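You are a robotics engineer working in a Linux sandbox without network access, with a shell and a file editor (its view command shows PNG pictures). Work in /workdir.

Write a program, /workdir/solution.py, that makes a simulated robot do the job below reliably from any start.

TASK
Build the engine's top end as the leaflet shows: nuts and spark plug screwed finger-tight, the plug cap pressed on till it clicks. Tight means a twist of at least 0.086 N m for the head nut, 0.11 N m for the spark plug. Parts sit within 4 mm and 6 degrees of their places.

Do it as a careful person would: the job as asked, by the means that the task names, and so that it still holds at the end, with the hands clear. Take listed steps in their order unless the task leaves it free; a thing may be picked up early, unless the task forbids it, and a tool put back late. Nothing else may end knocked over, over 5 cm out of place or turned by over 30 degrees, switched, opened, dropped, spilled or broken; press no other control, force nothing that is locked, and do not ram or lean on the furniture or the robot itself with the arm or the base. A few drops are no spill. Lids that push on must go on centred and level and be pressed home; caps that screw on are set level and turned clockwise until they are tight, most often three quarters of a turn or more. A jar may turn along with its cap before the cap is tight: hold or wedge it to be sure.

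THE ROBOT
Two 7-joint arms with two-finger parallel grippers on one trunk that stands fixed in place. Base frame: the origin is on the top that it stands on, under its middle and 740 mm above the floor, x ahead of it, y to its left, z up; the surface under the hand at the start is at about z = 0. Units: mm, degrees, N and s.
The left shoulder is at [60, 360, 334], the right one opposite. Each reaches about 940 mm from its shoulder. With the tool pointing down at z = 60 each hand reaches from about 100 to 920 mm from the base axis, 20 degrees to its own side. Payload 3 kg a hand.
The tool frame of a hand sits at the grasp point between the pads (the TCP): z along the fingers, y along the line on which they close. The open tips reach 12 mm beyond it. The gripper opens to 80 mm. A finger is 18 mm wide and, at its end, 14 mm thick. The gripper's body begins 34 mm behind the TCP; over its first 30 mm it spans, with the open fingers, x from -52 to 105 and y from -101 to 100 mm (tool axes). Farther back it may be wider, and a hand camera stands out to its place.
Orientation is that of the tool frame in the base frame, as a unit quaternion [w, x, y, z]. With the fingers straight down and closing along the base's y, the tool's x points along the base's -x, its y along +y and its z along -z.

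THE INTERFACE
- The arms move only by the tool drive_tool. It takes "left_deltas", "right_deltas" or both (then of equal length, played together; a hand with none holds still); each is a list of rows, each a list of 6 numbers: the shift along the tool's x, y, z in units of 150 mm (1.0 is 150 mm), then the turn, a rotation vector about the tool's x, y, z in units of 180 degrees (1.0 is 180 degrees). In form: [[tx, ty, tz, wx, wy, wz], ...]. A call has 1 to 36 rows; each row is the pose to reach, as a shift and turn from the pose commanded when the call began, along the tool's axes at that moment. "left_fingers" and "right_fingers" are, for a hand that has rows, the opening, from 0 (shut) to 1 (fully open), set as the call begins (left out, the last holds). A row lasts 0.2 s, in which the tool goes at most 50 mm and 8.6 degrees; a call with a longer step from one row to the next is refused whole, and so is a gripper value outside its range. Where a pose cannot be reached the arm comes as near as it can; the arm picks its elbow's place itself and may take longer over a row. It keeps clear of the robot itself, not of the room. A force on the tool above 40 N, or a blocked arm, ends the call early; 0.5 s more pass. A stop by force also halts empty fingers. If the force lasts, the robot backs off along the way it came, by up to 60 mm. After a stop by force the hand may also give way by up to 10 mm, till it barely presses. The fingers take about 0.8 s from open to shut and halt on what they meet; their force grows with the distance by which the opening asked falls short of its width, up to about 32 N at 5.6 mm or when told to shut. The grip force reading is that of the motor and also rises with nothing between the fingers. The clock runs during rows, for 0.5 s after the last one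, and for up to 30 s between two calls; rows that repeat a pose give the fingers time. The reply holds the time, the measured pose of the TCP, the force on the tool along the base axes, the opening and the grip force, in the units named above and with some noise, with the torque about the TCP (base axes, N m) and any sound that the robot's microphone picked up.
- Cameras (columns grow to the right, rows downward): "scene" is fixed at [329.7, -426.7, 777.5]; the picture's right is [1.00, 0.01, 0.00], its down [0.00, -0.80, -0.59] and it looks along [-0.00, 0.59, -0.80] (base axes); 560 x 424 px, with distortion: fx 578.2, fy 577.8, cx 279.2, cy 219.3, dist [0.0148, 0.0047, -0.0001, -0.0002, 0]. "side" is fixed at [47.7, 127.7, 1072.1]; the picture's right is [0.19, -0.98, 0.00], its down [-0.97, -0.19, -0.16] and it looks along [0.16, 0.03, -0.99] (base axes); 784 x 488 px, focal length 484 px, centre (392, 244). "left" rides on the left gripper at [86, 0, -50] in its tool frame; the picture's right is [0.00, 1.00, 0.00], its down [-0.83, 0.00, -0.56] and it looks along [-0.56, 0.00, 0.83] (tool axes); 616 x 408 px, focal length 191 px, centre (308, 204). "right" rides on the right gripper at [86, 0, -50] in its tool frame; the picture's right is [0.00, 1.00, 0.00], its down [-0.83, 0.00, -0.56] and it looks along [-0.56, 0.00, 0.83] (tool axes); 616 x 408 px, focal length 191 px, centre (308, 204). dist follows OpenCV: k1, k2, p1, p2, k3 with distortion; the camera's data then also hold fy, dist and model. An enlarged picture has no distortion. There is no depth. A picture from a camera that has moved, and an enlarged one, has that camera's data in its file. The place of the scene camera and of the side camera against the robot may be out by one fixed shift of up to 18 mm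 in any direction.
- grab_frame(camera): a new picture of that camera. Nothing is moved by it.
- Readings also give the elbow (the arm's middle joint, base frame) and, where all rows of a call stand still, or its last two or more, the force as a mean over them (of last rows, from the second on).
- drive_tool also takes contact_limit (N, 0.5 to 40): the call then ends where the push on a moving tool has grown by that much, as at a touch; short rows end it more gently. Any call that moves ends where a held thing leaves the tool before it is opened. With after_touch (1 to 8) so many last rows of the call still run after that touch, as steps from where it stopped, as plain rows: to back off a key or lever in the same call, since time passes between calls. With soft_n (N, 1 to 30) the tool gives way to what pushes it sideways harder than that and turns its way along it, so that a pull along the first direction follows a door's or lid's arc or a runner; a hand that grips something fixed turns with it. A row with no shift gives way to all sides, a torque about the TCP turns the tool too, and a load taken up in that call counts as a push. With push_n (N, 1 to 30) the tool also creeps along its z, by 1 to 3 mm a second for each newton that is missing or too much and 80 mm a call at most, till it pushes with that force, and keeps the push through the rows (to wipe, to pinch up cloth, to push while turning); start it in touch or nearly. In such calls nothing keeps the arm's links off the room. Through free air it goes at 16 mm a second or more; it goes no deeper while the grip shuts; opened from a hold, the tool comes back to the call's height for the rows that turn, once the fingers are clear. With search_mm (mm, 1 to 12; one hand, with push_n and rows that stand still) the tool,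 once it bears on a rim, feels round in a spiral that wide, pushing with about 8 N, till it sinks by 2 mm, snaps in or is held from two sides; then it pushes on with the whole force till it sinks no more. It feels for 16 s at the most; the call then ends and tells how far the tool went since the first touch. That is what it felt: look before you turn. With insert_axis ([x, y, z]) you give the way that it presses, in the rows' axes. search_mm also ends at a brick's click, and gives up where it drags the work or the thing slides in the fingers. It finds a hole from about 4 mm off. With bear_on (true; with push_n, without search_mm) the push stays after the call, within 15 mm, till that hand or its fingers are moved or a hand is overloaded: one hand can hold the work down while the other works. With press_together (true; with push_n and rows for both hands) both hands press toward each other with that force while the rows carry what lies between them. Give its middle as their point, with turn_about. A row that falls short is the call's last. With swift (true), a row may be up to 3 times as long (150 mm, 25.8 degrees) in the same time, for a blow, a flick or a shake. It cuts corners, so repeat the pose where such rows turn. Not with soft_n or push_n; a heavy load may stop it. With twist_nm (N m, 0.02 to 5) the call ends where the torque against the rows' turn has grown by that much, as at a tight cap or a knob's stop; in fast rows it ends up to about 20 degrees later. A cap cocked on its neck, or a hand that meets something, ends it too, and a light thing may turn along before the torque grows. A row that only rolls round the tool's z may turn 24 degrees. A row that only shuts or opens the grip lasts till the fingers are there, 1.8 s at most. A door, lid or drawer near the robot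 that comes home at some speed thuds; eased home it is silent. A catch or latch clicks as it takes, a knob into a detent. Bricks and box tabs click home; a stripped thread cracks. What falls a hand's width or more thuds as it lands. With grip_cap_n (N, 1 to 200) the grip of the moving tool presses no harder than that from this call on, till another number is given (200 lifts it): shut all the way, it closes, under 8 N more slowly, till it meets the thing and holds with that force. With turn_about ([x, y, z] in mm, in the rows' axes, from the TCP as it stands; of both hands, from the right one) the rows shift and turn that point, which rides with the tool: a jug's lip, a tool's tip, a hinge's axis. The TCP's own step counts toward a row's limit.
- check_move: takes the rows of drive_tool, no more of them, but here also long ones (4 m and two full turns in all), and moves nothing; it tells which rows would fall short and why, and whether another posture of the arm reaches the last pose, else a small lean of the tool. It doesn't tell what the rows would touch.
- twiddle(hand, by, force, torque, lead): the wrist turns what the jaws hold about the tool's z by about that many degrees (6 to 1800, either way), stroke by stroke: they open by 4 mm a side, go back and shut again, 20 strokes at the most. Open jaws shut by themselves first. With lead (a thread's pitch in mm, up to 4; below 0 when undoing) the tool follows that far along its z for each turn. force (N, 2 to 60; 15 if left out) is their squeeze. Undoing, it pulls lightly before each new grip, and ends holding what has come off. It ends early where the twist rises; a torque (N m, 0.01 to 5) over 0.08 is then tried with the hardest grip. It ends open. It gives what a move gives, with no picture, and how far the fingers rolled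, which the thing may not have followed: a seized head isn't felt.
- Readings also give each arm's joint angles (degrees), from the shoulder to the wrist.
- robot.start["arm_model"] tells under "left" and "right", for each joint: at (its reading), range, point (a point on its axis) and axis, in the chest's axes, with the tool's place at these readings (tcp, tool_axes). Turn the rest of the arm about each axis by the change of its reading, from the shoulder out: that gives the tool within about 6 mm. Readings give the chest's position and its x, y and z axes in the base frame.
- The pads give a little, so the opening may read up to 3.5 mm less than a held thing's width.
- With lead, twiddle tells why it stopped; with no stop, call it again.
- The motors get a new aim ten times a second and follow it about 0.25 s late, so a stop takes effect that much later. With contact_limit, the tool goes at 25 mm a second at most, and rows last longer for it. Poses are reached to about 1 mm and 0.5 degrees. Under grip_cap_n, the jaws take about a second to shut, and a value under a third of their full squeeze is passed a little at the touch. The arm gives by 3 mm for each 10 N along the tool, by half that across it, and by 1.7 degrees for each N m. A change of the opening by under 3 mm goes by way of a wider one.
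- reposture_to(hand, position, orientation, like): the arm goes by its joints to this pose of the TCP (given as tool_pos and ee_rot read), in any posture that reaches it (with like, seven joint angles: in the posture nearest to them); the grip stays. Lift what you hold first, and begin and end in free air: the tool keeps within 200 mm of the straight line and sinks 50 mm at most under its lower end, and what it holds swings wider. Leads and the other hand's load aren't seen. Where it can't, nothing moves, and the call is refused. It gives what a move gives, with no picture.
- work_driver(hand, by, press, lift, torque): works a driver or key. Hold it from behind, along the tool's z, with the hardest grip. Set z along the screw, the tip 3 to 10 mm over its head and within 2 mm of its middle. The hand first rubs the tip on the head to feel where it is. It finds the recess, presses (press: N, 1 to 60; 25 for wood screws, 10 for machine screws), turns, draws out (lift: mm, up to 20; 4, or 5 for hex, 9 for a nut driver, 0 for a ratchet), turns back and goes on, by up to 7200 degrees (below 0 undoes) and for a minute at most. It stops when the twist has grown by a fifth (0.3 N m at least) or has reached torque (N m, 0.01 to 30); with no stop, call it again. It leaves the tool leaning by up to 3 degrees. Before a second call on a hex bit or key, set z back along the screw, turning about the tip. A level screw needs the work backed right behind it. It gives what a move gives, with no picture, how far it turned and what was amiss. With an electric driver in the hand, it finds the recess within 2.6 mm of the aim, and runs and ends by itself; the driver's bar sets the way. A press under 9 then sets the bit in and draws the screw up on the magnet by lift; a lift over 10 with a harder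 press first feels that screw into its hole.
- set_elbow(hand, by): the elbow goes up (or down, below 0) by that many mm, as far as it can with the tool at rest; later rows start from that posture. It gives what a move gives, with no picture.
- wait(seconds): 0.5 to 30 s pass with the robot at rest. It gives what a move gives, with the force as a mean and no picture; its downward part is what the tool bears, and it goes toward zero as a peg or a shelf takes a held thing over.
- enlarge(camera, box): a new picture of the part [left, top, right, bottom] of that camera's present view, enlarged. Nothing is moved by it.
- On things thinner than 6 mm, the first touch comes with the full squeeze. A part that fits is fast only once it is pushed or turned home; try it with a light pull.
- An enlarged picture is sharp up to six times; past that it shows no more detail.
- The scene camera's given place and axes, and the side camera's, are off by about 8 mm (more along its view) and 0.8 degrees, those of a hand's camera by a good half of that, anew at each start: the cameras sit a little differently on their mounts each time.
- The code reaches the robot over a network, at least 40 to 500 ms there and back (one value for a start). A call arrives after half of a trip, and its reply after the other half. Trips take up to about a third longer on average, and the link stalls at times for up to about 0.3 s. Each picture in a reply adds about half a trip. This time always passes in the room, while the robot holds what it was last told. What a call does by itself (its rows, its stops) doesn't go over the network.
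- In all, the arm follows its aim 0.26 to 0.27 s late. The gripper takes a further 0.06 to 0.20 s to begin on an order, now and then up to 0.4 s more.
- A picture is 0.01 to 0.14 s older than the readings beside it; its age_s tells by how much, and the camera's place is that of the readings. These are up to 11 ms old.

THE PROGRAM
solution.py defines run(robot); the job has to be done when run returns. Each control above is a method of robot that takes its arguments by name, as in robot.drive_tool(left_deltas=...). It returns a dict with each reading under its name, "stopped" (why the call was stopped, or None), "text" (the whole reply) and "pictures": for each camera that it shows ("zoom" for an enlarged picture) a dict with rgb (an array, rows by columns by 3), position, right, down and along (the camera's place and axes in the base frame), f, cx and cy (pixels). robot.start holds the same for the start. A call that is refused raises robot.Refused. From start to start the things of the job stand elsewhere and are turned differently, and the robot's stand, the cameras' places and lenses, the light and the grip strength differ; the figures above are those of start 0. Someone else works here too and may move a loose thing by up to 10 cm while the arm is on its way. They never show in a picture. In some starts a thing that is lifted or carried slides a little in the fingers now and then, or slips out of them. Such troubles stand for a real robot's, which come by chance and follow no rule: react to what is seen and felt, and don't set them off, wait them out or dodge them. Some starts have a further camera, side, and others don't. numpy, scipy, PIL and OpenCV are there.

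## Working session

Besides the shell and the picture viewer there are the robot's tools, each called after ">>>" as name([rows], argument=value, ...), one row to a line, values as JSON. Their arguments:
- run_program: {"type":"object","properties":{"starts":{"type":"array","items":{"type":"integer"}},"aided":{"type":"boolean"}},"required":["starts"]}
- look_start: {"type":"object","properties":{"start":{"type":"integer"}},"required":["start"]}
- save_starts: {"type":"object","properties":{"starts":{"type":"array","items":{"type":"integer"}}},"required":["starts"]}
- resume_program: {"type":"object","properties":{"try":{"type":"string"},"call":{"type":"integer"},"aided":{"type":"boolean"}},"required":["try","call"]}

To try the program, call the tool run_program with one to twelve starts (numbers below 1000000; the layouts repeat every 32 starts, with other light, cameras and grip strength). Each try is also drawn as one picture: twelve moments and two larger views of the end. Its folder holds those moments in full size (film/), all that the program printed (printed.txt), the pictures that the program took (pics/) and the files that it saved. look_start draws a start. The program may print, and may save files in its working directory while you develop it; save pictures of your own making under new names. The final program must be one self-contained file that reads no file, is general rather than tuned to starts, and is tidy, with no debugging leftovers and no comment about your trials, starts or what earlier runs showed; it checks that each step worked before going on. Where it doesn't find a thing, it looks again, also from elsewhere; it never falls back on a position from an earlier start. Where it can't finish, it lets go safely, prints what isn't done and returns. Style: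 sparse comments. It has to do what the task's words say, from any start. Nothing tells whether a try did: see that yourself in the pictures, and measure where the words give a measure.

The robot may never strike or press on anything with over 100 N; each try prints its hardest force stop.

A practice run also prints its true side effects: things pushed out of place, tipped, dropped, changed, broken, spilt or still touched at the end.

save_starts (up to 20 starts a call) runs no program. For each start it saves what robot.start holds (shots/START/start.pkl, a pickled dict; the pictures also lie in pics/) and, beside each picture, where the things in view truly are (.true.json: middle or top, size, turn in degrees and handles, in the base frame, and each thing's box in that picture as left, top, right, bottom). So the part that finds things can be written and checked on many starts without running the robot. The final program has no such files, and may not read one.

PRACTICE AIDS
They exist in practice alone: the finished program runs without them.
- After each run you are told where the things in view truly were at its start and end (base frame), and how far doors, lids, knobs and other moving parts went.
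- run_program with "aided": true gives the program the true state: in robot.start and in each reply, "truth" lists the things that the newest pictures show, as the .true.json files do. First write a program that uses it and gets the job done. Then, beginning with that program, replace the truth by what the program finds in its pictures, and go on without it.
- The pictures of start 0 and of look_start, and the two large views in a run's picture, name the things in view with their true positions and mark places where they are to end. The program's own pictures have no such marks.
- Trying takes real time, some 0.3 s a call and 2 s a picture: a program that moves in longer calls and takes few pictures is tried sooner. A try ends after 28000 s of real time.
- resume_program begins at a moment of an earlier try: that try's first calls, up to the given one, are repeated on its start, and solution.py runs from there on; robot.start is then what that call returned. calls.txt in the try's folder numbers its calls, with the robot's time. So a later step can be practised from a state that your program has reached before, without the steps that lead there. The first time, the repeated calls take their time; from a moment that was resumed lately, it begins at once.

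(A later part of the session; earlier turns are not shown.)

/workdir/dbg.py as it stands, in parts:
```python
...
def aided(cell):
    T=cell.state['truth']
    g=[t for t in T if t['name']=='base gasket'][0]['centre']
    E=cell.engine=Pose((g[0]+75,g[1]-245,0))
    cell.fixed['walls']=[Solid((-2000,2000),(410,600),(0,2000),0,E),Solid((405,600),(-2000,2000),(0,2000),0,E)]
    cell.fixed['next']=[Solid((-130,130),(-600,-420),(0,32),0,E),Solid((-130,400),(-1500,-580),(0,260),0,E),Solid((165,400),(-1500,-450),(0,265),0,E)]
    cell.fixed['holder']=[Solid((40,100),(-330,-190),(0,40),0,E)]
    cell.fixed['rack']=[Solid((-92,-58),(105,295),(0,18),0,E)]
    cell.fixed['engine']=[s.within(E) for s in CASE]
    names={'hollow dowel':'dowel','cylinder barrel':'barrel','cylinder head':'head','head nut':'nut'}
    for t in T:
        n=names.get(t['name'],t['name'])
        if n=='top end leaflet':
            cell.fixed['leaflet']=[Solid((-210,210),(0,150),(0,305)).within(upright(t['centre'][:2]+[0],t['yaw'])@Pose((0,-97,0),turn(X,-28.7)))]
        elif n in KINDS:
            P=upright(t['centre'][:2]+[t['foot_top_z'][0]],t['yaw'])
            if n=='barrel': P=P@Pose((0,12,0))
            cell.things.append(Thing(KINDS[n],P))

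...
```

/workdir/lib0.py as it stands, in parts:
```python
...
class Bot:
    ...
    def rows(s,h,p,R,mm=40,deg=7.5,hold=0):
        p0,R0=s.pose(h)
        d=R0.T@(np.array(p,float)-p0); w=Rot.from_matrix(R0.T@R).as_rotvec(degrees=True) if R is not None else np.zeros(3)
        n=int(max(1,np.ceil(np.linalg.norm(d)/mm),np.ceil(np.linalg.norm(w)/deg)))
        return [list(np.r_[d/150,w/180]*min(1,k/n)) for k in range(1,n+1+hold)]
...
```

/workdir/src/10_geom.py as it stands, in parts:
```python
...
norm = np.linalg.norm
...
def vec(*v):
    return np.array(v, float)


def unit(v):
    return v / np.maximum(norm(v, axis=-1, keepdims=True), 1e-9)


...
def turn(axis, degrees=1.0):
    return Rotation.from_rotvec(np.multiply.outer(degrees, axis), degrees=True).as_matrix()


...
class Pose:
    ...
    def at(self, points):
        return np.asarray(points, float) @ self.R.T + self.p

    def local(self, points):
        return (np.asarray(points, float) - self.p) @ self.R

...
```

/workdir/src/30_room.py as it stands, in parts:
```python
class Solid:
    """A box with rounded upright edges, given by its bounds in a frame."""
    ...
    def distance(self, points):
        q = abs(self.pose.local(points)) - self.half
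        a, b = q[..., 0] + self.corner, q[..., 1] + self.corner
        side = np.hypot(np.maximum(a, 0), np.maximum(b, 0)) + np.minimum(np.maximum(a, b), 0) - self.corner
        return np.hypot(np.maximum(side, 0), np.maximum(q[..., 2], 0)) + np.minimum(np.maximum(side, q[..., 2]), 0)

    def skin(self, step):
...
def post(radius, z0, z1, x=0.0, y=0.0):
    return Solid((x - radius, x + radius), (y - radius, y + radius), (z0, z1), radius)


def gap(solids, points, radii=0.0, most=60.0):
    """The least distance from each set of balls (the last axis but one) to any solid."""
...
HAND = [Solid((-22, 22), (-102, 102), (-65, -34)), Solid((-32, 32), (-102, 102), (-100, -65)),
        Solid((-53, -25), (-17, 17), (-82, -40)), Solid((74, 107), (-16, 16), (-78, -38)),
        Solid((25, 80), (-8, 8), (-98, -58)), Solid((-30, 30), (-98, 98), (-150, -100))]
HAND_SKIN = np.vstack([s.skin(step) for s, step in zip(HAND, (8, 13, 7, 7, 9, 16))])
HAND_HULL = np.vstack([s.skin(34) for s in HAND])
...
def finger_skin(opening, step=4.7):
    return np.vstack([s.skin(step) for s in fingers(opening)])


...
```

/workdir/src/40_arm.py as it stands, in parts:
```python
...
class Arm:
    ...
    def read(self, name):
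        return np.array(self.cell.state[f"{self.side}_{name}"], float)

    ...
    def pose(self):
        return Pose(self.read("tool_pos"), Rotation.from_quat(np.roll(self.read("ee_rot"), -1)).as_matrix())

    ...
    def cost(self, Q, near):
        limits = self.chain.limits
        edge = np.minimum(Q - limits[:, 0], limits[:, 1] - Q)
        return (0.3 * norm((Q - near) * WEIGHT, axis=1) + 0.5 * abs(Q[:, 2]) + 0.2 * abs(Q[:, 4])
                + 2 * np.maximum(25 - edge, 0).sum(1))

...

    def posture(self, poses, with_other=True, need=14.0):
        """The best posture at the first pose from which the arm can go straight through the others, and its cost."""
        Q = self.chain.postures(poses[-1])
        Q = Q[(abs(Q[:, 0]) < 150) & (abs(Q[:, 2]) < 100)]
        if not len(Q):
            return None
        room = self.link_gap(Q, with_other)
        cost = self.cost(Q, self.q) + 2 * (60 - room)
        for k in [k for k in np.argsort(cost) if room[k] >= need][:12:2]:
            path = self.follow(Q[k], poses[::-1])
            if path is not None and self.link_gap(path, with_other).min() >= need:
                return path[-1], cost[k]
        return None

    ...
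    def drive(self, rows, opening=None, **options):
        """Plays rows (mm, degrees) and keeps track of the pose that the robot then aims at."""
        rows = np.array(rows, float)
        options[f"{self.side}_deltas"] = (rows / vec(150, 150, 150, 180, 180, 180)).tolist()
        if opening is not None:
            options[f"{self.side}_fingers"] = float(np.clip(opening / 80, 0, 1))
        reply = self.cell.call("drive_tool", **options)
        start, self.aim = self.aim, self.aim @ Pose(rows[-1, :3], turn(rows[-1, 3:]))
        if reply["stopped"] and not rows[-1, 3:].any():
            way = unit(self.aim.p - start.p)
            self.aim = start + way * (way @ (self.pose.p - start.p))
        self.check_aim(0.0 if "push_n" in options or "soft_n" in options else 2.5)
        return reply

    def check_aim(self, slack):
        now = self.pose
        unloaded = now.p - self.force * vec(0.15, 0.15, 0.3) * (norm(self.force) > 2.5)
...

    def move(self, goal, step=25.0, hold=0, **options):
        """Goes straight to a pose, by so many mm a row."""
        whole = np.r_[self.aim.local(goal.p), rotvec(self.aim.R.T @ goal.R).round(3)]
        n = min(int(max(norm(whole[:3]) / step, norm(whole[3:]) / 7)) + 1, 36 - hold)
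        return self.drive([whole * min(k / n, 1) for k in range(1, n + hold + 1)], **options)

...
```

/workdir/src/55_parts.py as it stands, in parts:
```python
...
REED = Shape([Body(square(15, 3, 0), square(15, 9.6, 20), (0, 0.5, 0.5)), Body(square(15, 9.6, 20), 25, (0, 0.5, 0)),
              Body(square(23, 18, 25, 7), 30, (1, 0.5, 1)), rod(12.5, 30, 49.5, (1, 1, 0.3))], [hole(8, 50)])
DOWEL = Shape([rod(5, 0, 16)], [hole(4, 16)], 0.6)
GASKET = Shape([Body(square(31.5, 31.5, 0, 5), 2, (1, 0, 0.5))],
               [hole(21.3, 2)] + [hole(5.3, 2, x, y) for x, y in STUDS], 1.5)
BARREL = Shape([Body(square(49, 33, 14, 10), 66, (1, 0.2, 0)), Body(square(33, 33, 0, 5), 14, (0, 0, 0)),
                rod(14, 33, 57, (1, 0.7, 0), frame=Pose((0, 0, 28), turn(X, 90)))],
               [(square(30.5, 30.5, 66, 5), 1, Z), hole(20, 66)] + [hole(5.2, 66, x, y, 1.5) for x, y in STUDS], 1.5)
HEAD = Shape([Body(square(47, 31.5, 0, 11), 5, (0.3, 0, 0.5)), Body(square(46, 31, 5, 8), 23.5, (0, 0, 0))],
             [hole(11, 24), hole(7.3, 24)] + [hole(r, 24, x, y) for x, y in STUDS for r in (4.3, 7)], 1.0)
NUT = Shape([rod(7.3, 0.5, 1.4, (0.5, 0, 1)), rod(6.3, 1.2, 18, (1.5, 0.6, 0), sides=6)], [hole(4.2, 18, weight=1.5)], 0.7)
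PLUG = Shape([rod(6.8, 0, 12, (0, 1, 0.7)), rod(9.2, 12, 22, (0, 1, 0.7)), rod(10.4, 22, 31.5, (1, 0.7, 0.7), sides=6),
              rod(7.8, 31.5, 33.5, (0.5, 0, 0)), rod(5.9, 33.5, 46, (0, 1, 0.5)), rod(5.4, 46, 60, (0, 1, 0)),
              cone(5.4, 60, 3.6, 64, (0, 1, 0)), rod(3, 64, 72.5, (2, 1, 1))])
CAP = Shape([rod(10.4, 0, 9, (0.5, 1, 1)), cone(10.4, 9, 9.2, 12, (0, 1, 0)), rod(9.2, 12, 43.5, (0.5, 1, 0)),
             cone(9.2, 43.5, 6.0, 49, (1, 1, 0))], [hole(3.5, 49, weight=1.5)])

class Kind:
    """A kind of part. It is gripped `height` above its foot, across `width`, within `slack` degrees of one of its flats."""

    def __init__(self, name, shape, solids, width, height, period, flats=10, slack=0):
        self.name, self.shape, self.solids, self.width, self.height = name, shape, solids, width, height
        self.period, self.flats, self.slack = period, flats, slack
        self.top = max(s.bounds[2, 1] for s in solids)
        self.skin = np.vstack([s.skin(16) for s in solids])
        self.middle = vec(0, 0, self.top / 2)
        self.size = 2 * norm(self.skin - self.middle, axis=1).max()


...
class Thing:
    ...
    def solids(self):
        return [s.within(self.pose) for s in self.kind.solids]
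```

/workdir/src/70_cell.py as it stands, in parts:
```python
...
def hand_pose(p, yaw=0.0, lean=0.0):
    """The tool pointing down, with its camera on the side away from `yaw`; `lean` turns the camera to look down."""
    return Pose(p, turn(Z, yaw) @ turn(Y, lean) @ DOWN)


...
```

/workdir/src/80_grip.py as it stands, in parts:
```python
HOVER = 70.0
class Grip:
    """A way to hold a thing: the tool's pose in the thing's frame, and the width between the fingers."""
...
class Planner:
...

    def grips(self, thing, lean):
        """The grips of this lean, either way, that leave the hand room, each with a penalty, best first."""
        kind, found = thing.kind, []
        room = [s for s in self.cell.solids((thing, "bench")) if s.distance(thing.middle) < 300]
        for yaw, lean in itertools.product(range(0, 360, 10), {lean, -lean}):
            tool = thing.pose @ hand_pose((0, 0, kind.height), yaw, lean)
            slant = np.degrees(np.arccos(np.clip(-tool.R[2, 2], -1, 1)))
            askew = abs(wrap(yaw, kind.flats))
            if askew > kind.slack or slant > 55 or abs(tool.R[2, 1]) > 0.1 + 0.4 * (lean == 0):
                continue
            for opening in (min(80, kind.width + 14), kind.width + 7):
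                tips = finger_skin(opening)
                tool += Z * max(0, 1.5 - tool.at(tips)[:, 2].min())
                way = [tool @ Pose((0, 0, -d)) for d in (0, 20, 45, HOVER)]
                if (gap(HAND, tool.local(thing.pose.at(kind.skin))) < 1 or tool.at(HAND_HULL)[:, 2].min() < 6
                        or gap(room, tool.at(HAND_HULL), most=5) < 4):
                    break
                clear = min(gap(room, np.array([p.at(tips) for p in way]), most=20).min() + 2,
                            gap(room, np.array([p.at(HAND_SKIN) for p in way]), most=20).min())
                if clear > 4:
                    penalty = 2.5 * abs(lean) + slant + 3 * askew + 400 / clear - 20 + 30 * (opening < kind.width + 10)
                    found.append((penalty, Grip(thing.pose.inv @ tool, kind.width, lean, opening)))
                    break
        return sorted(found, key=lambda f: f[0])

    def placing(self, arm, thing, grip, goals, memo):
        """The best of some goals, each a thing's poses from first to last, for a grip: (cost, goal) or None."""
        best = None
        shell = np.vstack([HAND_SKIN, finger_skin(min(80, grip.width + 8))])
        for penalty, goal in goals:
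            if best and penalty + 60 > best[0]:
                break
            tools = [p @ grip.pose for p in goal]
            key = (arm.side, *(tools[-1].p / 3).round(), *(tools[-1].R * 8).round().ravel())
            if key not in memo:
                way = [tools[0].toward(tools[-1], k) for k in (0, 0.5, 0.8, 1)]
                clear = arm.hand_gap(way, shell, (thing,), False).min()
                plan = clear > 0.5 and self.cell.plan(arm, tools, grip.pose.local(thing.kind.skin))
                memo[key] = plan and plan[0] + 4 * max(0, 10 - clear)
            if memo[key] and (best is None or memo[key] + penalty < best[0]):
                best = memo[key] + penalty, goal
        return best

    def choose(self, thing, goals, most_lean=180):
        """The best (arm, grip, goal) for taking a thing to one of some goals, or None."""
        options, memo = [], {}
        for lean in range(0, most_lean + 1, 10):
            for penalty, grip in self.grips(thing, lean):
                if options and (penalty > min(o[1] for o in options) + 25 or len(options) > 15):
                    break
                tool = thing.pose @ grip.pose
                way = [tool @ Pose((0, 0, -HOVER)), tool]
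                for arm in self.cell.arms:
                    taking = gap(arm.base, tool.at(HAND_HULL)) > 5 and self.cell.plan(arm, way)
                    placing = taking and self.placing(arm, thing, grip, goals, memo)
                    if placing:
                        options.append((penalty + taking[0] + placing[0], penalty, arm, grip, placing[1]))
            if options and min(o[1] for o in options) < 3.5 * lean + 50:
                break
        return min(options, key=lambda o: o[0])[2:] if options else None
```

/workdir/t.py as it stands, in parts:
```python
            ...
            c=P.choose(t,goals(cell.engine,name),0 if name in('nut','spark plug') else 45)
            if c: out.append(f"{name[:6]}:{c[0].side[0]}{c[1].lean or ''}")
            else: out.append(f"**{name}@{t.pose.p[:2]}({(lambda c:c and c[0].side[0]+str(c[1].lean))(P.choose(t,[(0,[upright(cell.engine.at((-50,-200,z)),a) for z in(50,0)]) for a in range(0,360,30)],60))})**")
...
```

```bash
cd /workdir; cut -c1-420 runs/018*/printed.txt
```

```text
[('plug cap', [320.0, 155.0, 238.0], 60.0, 0)]
[978] press p [  0.22   0.25 253.35] F [-0.6 -0.4  3.1] T [0.01 0.01 0.01] w 19.3 39.3 | [] ['stopped', 'text', 'time_s', 'stops so far', 'truth', 'pictures']
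[980] press p [  0.32   0.55 253.15] F [-0.3 -0.4  6.3] T [-0.06  0.05  0.02] w 19.3 39.4 | [] ['stopped', 'text', 'time_s', 'stops so far', 'truth', 'pictures']
[981] press p [  0.22   0.75 253.15] F [ 1.7 -1.3  8.4] T [-0.08 -0.04  0.  ] w 19.3 38.7 | [] ['stopped', 'text', 'time_s', 'stops so far', 'truth', 'pictures']
[982] press p [  0.42   0.45 252.25] F [-2.7 -3.4 10.7] T [-0.1   0.01  0.02] w 19.3 38.8 | ['heard: snap'] ['stopped', 'text', 'time_s', 'heard', 'stops so far', 'truth', 'pictures']
[983] press p [  0.42   0.45 252.25] F [-1.8 -3.9 13.9] T [-0.14  0.07  0.02] w 19.3 38.9 | [] ['stopped', 'text', 'time_s', 'stops so far', 'truth', 'pictures']
[984] press p [  0.32   0.45 252.25] F [-1.2 -4.9 17. ] T [-0.15  0.05  0.07] w 19.3 39.1 | [] ['stopped', 'text', 'time_s', 'stops so far', 'truth', 'pictures']
[986] press p [  0.32   0.45 252.25] F [-1.3 -5.7 19.3] T [-0.13  0.08  0.04] w 19.3 39.2 | [] ['stopped', 'text', 'time_s', 'stops so far', 'truth', 'pictures']
[987] press p [  0.42   0.45 252.25] F [-2.4 -7.4 22.6] T [-0.13  0.08  0.05] w 19.3 38.8 | [] ['stopped', 'text', 'time_s', 'stops so far', 'truth', 'pictures']
[988] press p [  0.42   0.45 252.15] F [-2.  -8.6 24.6] T [-0.14  0.14  0.05] w 19.3 39.0 | [] ['stopped', 'text', 'time_s', 'stops so far', 'truth', 'pictures']
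[990] press p [  0.42   0.45 252.15] F [-2.5 -8.8 26.7] T [-0.17  0.14  0.13] w 19.3 39.5 | [] ['stopped', 'text', 'time_s', 'stops so far', 'truth', 'pictures']
[991] press p [  0.42   0.55 251.35] F [ -3.1 -10.   29.9] T [-0.12  0.08  0.12] w 19.3 39.0 | [] ['stopped', 'text', 'time_s', 'stops so far', 'truth', 'pictures']
[992] press p [  0.42   0.55 251.05] F [ -6.9 -11.4  32.7] T [-0.16  0.12  0.13] w 19.3 39.4 | [] ['stopped', 'text', 'time_s', 'stops so far', 'truth', 'pictures']
[('plug cap', [320.0, 156.0, 237.0], 59.0, 0)]
[994] pull p [  0.22   0.25 251.05] F [1.  1.3 9. ] T [ 0.05 -0.01  0.03] w 19.3 38.6 | [] ['stopped', 'text', 'time_s', 'stops so far', 'truth', 'pictures']
[995] pull p [  0.22   0.25 251.05] F [0.9 0.9 8.3] T [-0.01 -0.02  0.02] w 19.3 38.9 | [] ['stopped', 'text', 'time_s', 'stops so far', 'truth', 'pictures']
[997] pull p [  0.22   0.05 251.05] F [0.9 1.6 5.8] T [ 0.04 -0.02 -0.02] w 19.3 39.2 | [] ['stopped', 'text', 'time_s', 'stops so far', 'truth', 'pictures']
[('plug cap', [320.0, 155.0, 237.0], 59.0, 0)]
```

```bash
cd /workdir && python3 - <<'E'
s=open('src/40_arm.py').read()
a=s.index('        start, self.aim = self.aim');b=s.index('    def move(')
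s=s[:a]+'''        start, self.aim = self.aim, self.aim @ Pose(rows[-1, :3], turn(rows[-1, 3:]))
        if "row's line" in (reply["stopped"] or "") and not rows[-1, 3:].any():
            way = unit(self.aim.p - start.p)
            self.aim = start + way * (way @ (self.pose.p - start.p))
        elif reply["stopped"] or "out of reach" in reply["text"] or "push_n" in options:
            self.aim = self.pose
        return reply

'''+s[b:]
s=s.replace("def posture(self, poses, with_other=True, need=14.0):","def posture(self, poses, with_other=True, need=8.0):")
s=s.replace("cost = self.cost(Q, self.q) + 2 * (60 - room)","cost = self.cost(Q, self.q) + (60 - room) + 5 * np.maximum(20 - room, 0)")
open('src/40_arm.py','w').write(s)

s=open('src/55_parts.py').read()
a=s.index('class Kind:');b=s.index('CASE = ')
s=s[:a]+'''class Hold:
    """Where a part may be gripped: about a point, at some turns of the hand, across a width."""

    def __init__(self, point, width, yaws=range(0, 360, 10), penalty=0.0):
        self.point, self.width, self.yaws, self.penalty = point, width, yaws, penalty


class Kind:
    """A kind of part; it looks the same after a turn of `period`, or after any turn where that is 0."""

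    def __init__(self, name, shape, solids, period, holds):
        self.name, self.shape, self.solids, self.period, self.holds = name, shape, solids, period, holds
        self.top = max(s.bounds[2, 1] for s in solids)
        self.skin = np.vstack([s.skin(16) for s in solids])
        self.middle = vec(0, 0, self.top / 2)
        self.size = 2 * norm(self.skin - self.middle, axis=1).max()


def gasket(name):
    return Kind(name, GASKET, [Solid((-31.5, 31.5), (-31.5, 31.5), (0, 1.5), 5)], 90,
                [Hold(turn(Z, a) @ (x, 0, z), 63, (a, a + 180), penalty) for a in (0, 90)
                 for x, z, penalty in ((0, 9, 0), (0, 11, 10), (2, 11, 10), (-2, 11, 10), (28, 9, 60), (-28, 9, 60))])


KINDS = {k.name: k for k in (
    Kind("reed valve", REED, [Solid((-23, 23), (-18, 18), (0, 30), 7), post(12.5, 30, 50)], 180, [Hold((0, 0, 47), 25)]),
    Kind("dowel", DOWEL, [post(5, 0, 16)], 0, [Hold((0, 0, 16), 10), Hold((0, 0, 22), 10, penalty=50)]),
    gasket("base gasket"),
    Kind("barrel", BARREL, [Solid((-49, 49), (-33, 33), (0, 66), 10), Solid((-14, 14), (-57, -33), (14, 42))], 360,
         [Hold((x, 0, 68), 66, (0, 180), 4 * abs(x)) for x in (0, 12, -12, 24, -24)]
         + [Hold((x, 0, 70), 29, (90, 270), 150) for x in (34.5, -34.5)]),
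    gasket("head gasket"),
    Kind("head", HEAD, [Solid((-49, 49), (-33, 33), (0, 24), 10)], 180,
         [Hold((x, 0, z), 66, (0, 180), 2.5 * abs(x) + 5 * (z - 17)) for x in (0, 16, -16, 32, -32) for z in (17, 27)]),
    Kind("nut", NUT, [post(7.5, 0, 18)], 60,
         [Hold((0, 0, z), 13, range(a, a + 360, 60), 3 * abs(a) + 8 * (z - 17)) for a in (0, 10, -10, 20, -20) for z in (17, 23)]),
    Kind("spark plug", PLUG, [post(12, 0, 33), post(6, 33, 73)], 60, [Hold((0, 0, 49), 12), Hold((0, 0, 62), 12, penalty=60)]),
    Kind("plug cap", CAP, [post(10.5, 0, 49)], 0, [Hold((0, 0, 40), 19), Hold((0, 0, 48), 19, penalty=40)]))}
'''+s[b:]
open('src/55_parts.py','w').write(s)

s=open('src/80_grip.py').read()
a=s.index('    def grips(');b=s.index('    def placing(')
s=s[:a]+'''    def grips(self, thing, lean):
        """The grips of this lean, either way, that leave the hand room, each with a penalty, best first."""
        kind, found = thing.kind, []
        room = [s for s in self.cell.solids((thing, "bench")) if s.distance(thing.middle) < 300]
        for hold in kind.holds:
            for yaw, signed in itertools.product(hold.yaws, {lean, -lean}):
                tool = thing.pose @ hand_pose(hold.point, yaw, signed)
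                slant = np.degrees(np.arccos(np.clip(-tool.R[2, 2], -1, 1)))
                if slant > 62 or abs(tool.R[2, 1]) > 0.1 + 0.4 * (lean == 0):
                    continue
                for opening in (min(80, hold.width + 14), hold.width + 7):
                    tips = finger_skin(opening)
                    tool += Z * max(0, 1.5 - tool.at(tips)[:, 2].min())
                    hull = tool.at(HAND_HULL)
                    if hull[:, 2].min() < 4 or gap(room, hull, most=5) < 2 or gap(HAND, tool.local(thing.pose.at(kind.skin))) < 1:
                        break
                    way = [tool + Z * h for h in (0, 15, 40, HOVER)]
                    clear = min(gap(room, np.array([p.at(tips) for p in way]), most=20).min() + 1,
                                gap(room, np.array([p.at(HAND_SKIN) for p in way]), most=20).min())
                    if clear > 2:
                        penalty = hold.penalty + 1.5 * lean + slant + 300 / clear - 15 + 30 * (opening < hold.width + 10)
                        found.append((penalty, Grip(thing.pose.inv @ tool, hold.width, signed, opening)))
                        break
        return sorted(found, key=lambda f: f[0])

'''+s[b:]
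s=s.replace("way = [tool @ Pose((0, 0, -HOVER)), tool]","way = [tool + Z * HOVER, tool]").replace("gap(arm.base, tool.at(HAND_HULL)) > 5","gap(arm.base, tool.at(HAND_SKIN)) > 2")
open('src/80_grip.py','w').write(s)
s=open('dbg.py').read()
s=s.replace("cell.fixed['rack']=[Solid((-92,-58),(105,295),(0,18),0,E)]","cell.fixed['rack']=[Solid((-91,-83),(105,295),(0,18),0,E),Solid((-67,-59),(105,295),(0,18),0,E),Solid((-97,-53),(100,300),(0,4),0,E)]")
open('dbg.py','w').write(s)
s=open('t.py').read()
s=s.replace("{c[1].lean or ''}\")","{c[1].lean or ''}\"+(f\"/{norm(c[1].pose.p[:2]):.0f}\" if norm(c[1].pose.p[:2])>1 else ''))")
open('t.py','w').write(s)
E
(OMP_NUM_THREADS=1 python3 t.py $(seq 0 15) > v/o1.txt 2>&1 & OMP_NUM_THREADS=1 python3 t.py $(seq 16 31) > v/o2.txt 2>&1; wait) ; cat v/o1.txt v/o2.txt
```

```text
0 reed v:r dowel:r dowel:l base g:r/2 **barrel@[243.3 504.8](l-30)** head g:r head:r nut:r nut:l nut:r nut:r spark :l plug c:r
1 reed v:r dowel:r30 dowel:r-10 base g:r/2 barrel:r head g:r head:l/16 nut:r nut:r **nut@[246. 122.](None)** nut:l spark :r plug c:l
2 reed v:l dowel:r dowel:r base g:r/2 barrel:r head g:r head:l nut:r nut:l nut:r nut:l spark :r plug c:r
3 reed v:r dowel:r-10 dowel:r-10 base g:r/2 barrel:r10/24 head g:r head:r nut:r nut:r nut:l nut:r spark :r plug c:r
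4 reed v:l dowel:r base g:r/2 barrel:r head g:r head:l/16 nut:l nut:r **nut@[392.  89.](r20)** nut:r spark :r plug c:r
5 reed v:r dowel:r dowel:r base g:r/2 barrel:r head g:r **head@[279. 511.](None)** nut:r nut:r **nut@[465. 106.](None)** nut:r spark :r plug c:r
6 reed v:r dowel:r dowel:r base g:r/2 barrel:r head g:r head:r30/32 nut:l nut:l **nut@[346.  -1.](l-10)** nut:r spark :r plug c:l
7 reed v:l dowel:r-10 dowel:l20 base g:r/2 barrel:r head g:r head:r nut:r nut:r nut:l nut:r spark :r plug c:l
8 reed v:l dowel:r dowel:r base g:r/2 barrel:r10/12 head g:r **head@[311. 497.](None)** nut:r nut:r nut:r nut:r spark :l plug c:l
9 reed v:l dowel:r dowel:l base g:r/28 barrel:r head g:r head:l/16 nut:r nut:r nut:r **nut@[ 470. -249.](l-20)** **spark plug@[379. 125.](None)** plug c:r
10 reed v:r dowel:r dowel:r base g:r/2 barrel:r head g:r head:l nut:l nut:r nut:l nut:r **spark plug@[267. 192.](None)** plug c:r
11 reed v:r dowel:r dowel:r base g:l10 barrel:l30/12 head g:l10[6] head:l20 nut:r nut:r nut:r nut:r spark :l plug c:r
12 reed v:r dowel:r dowel:r base g:r/2 barrel:r head g:r head:l10/32 nut:l nut:r **nut@[369.  26.](r20)** nut:r spark :r plug c:r
13 reed v:r20 **dowel@[79. 34.](None)** dowel:r base g:r/2 barrel:r head g:r head:l nut:r nut:l **nut@[327.   6.](None)** nut:r spark :r plug c:r
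14 reed v:r dowel:r dowel:r-10 base g:r/2 **barrel@[261.46 516.91](l-20)** head g:r head:l nut:r nut:r nut:r nut:r spark :l plug c:r
15 reed v:r dowel:r-20 dowel:r base g:r/2 barrel:r head g:r head:l nut:r nut:r nut:r nut:r **spark plug@[368. 113.](None)** plug c:r
16 reed v:r dowel:r-10 dowel:r base g:l-10/2 barrel:l30/12 head g:l10[7] head:l20[6] nut:r **nut@[189. 354.](None)**[6] nut:r nut:l spark :r plug c:r
17 reed v:l dowel:r dowel:r base g:r/2 barrel:r head g:r head:l **nut@[90. 72.](r-10)** nut:l nut:r nut:r spark :r plug c:r
18 reed v:r dowel:l10 dowel:r base g:r/2 barrel:r head g:r head:l **nut@[222. 153.](r-10)** nut:r **nut@[369.  15.](l10)** **nut@[413. 148.](r-10)** spark :l plug c:r
19 reed v:l dowel:l dowel:l-10 base g:l/2 barrel:l head g:l head:l **nut@[198. 297.](r10)** nut:l nut:l nut:l spark :l plug c:l
20 reed v:l dowel:r dowel:r base g:r/2 barrel:l head g:r **head@[287. 497.](None)** nut:r nut:r nut:r nut:r spark :r plug c:r
21 reed v:r dowel:r dowel:r base g:r/2 barrel:r head g:r head:l nut:r nut:r nut:l **nut@[412. 161.](r-20)** spark :l plug c:r
22 reed v:l dowel:r dowel:r base g:r/2 barrel:r head g:r **head@[367. 498.](None)** **nut@[ 165. -264.](l10)** nut:r nut:r nut:r spark :r plug c:l
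23 reed v:r dowel:r dowel:r base g:r/2 barrel:r head g:r head:l-10/16 nut:l nut:l nut:r nut:r spark :r plug c:l
24 reed v:l dowel:r dowel:r-10 base g:r/2 barrel:r10/24 head g:r head:l nut:r nut:r nut:r nut:r spark :l plug c:r
25 reed v:r dowel:l dowel:l30 base g:r/2 barrel:r head g:r head:r nut:r nut:l nut:r nut:r spark :l plug c:r
26 reed v:r dowel:r dowel:r base g:r/2 barrel:r head g:r head:l nut:r nut:l nut:l nut:r spark :r plug c:r
27 reed v:r dowel:r **dowel@[249. 210.](None)** base g:r/2 barrel:r head g:r head:l nut:r nut:r nut:r nut:l spark :r plug c:l
28 reed v:r dowel:r dowel:r base g:r/2 barrel:r head g:r head:l nut:r nut:r nut:l nut:r spark :r plug c:r
29 reed v:l[7] dowel:l-20[11] **dowel@[217. 509.](None)** base g:l/2 **barrel@[130.69 508.46](l40)**[6] head g:l head:l/16 nut:l nut:l **nut@[413. 545.](l-20)** nut:l spark :l plug c:l
30 reed v:r dowel:r dowel:r10 base g:r/2 barrel:r head g:r head:l10/32 nut:r nut:l **nut@[318.   9.](l20)** nut:r spark :r plug c:r
31 reed v:r dowel:r10 dowel:r base g:r30[5] barrel:r head g:r-10/2 head:l10 nut:r nut:r nut:r nut:r spark :r plug c:r
```

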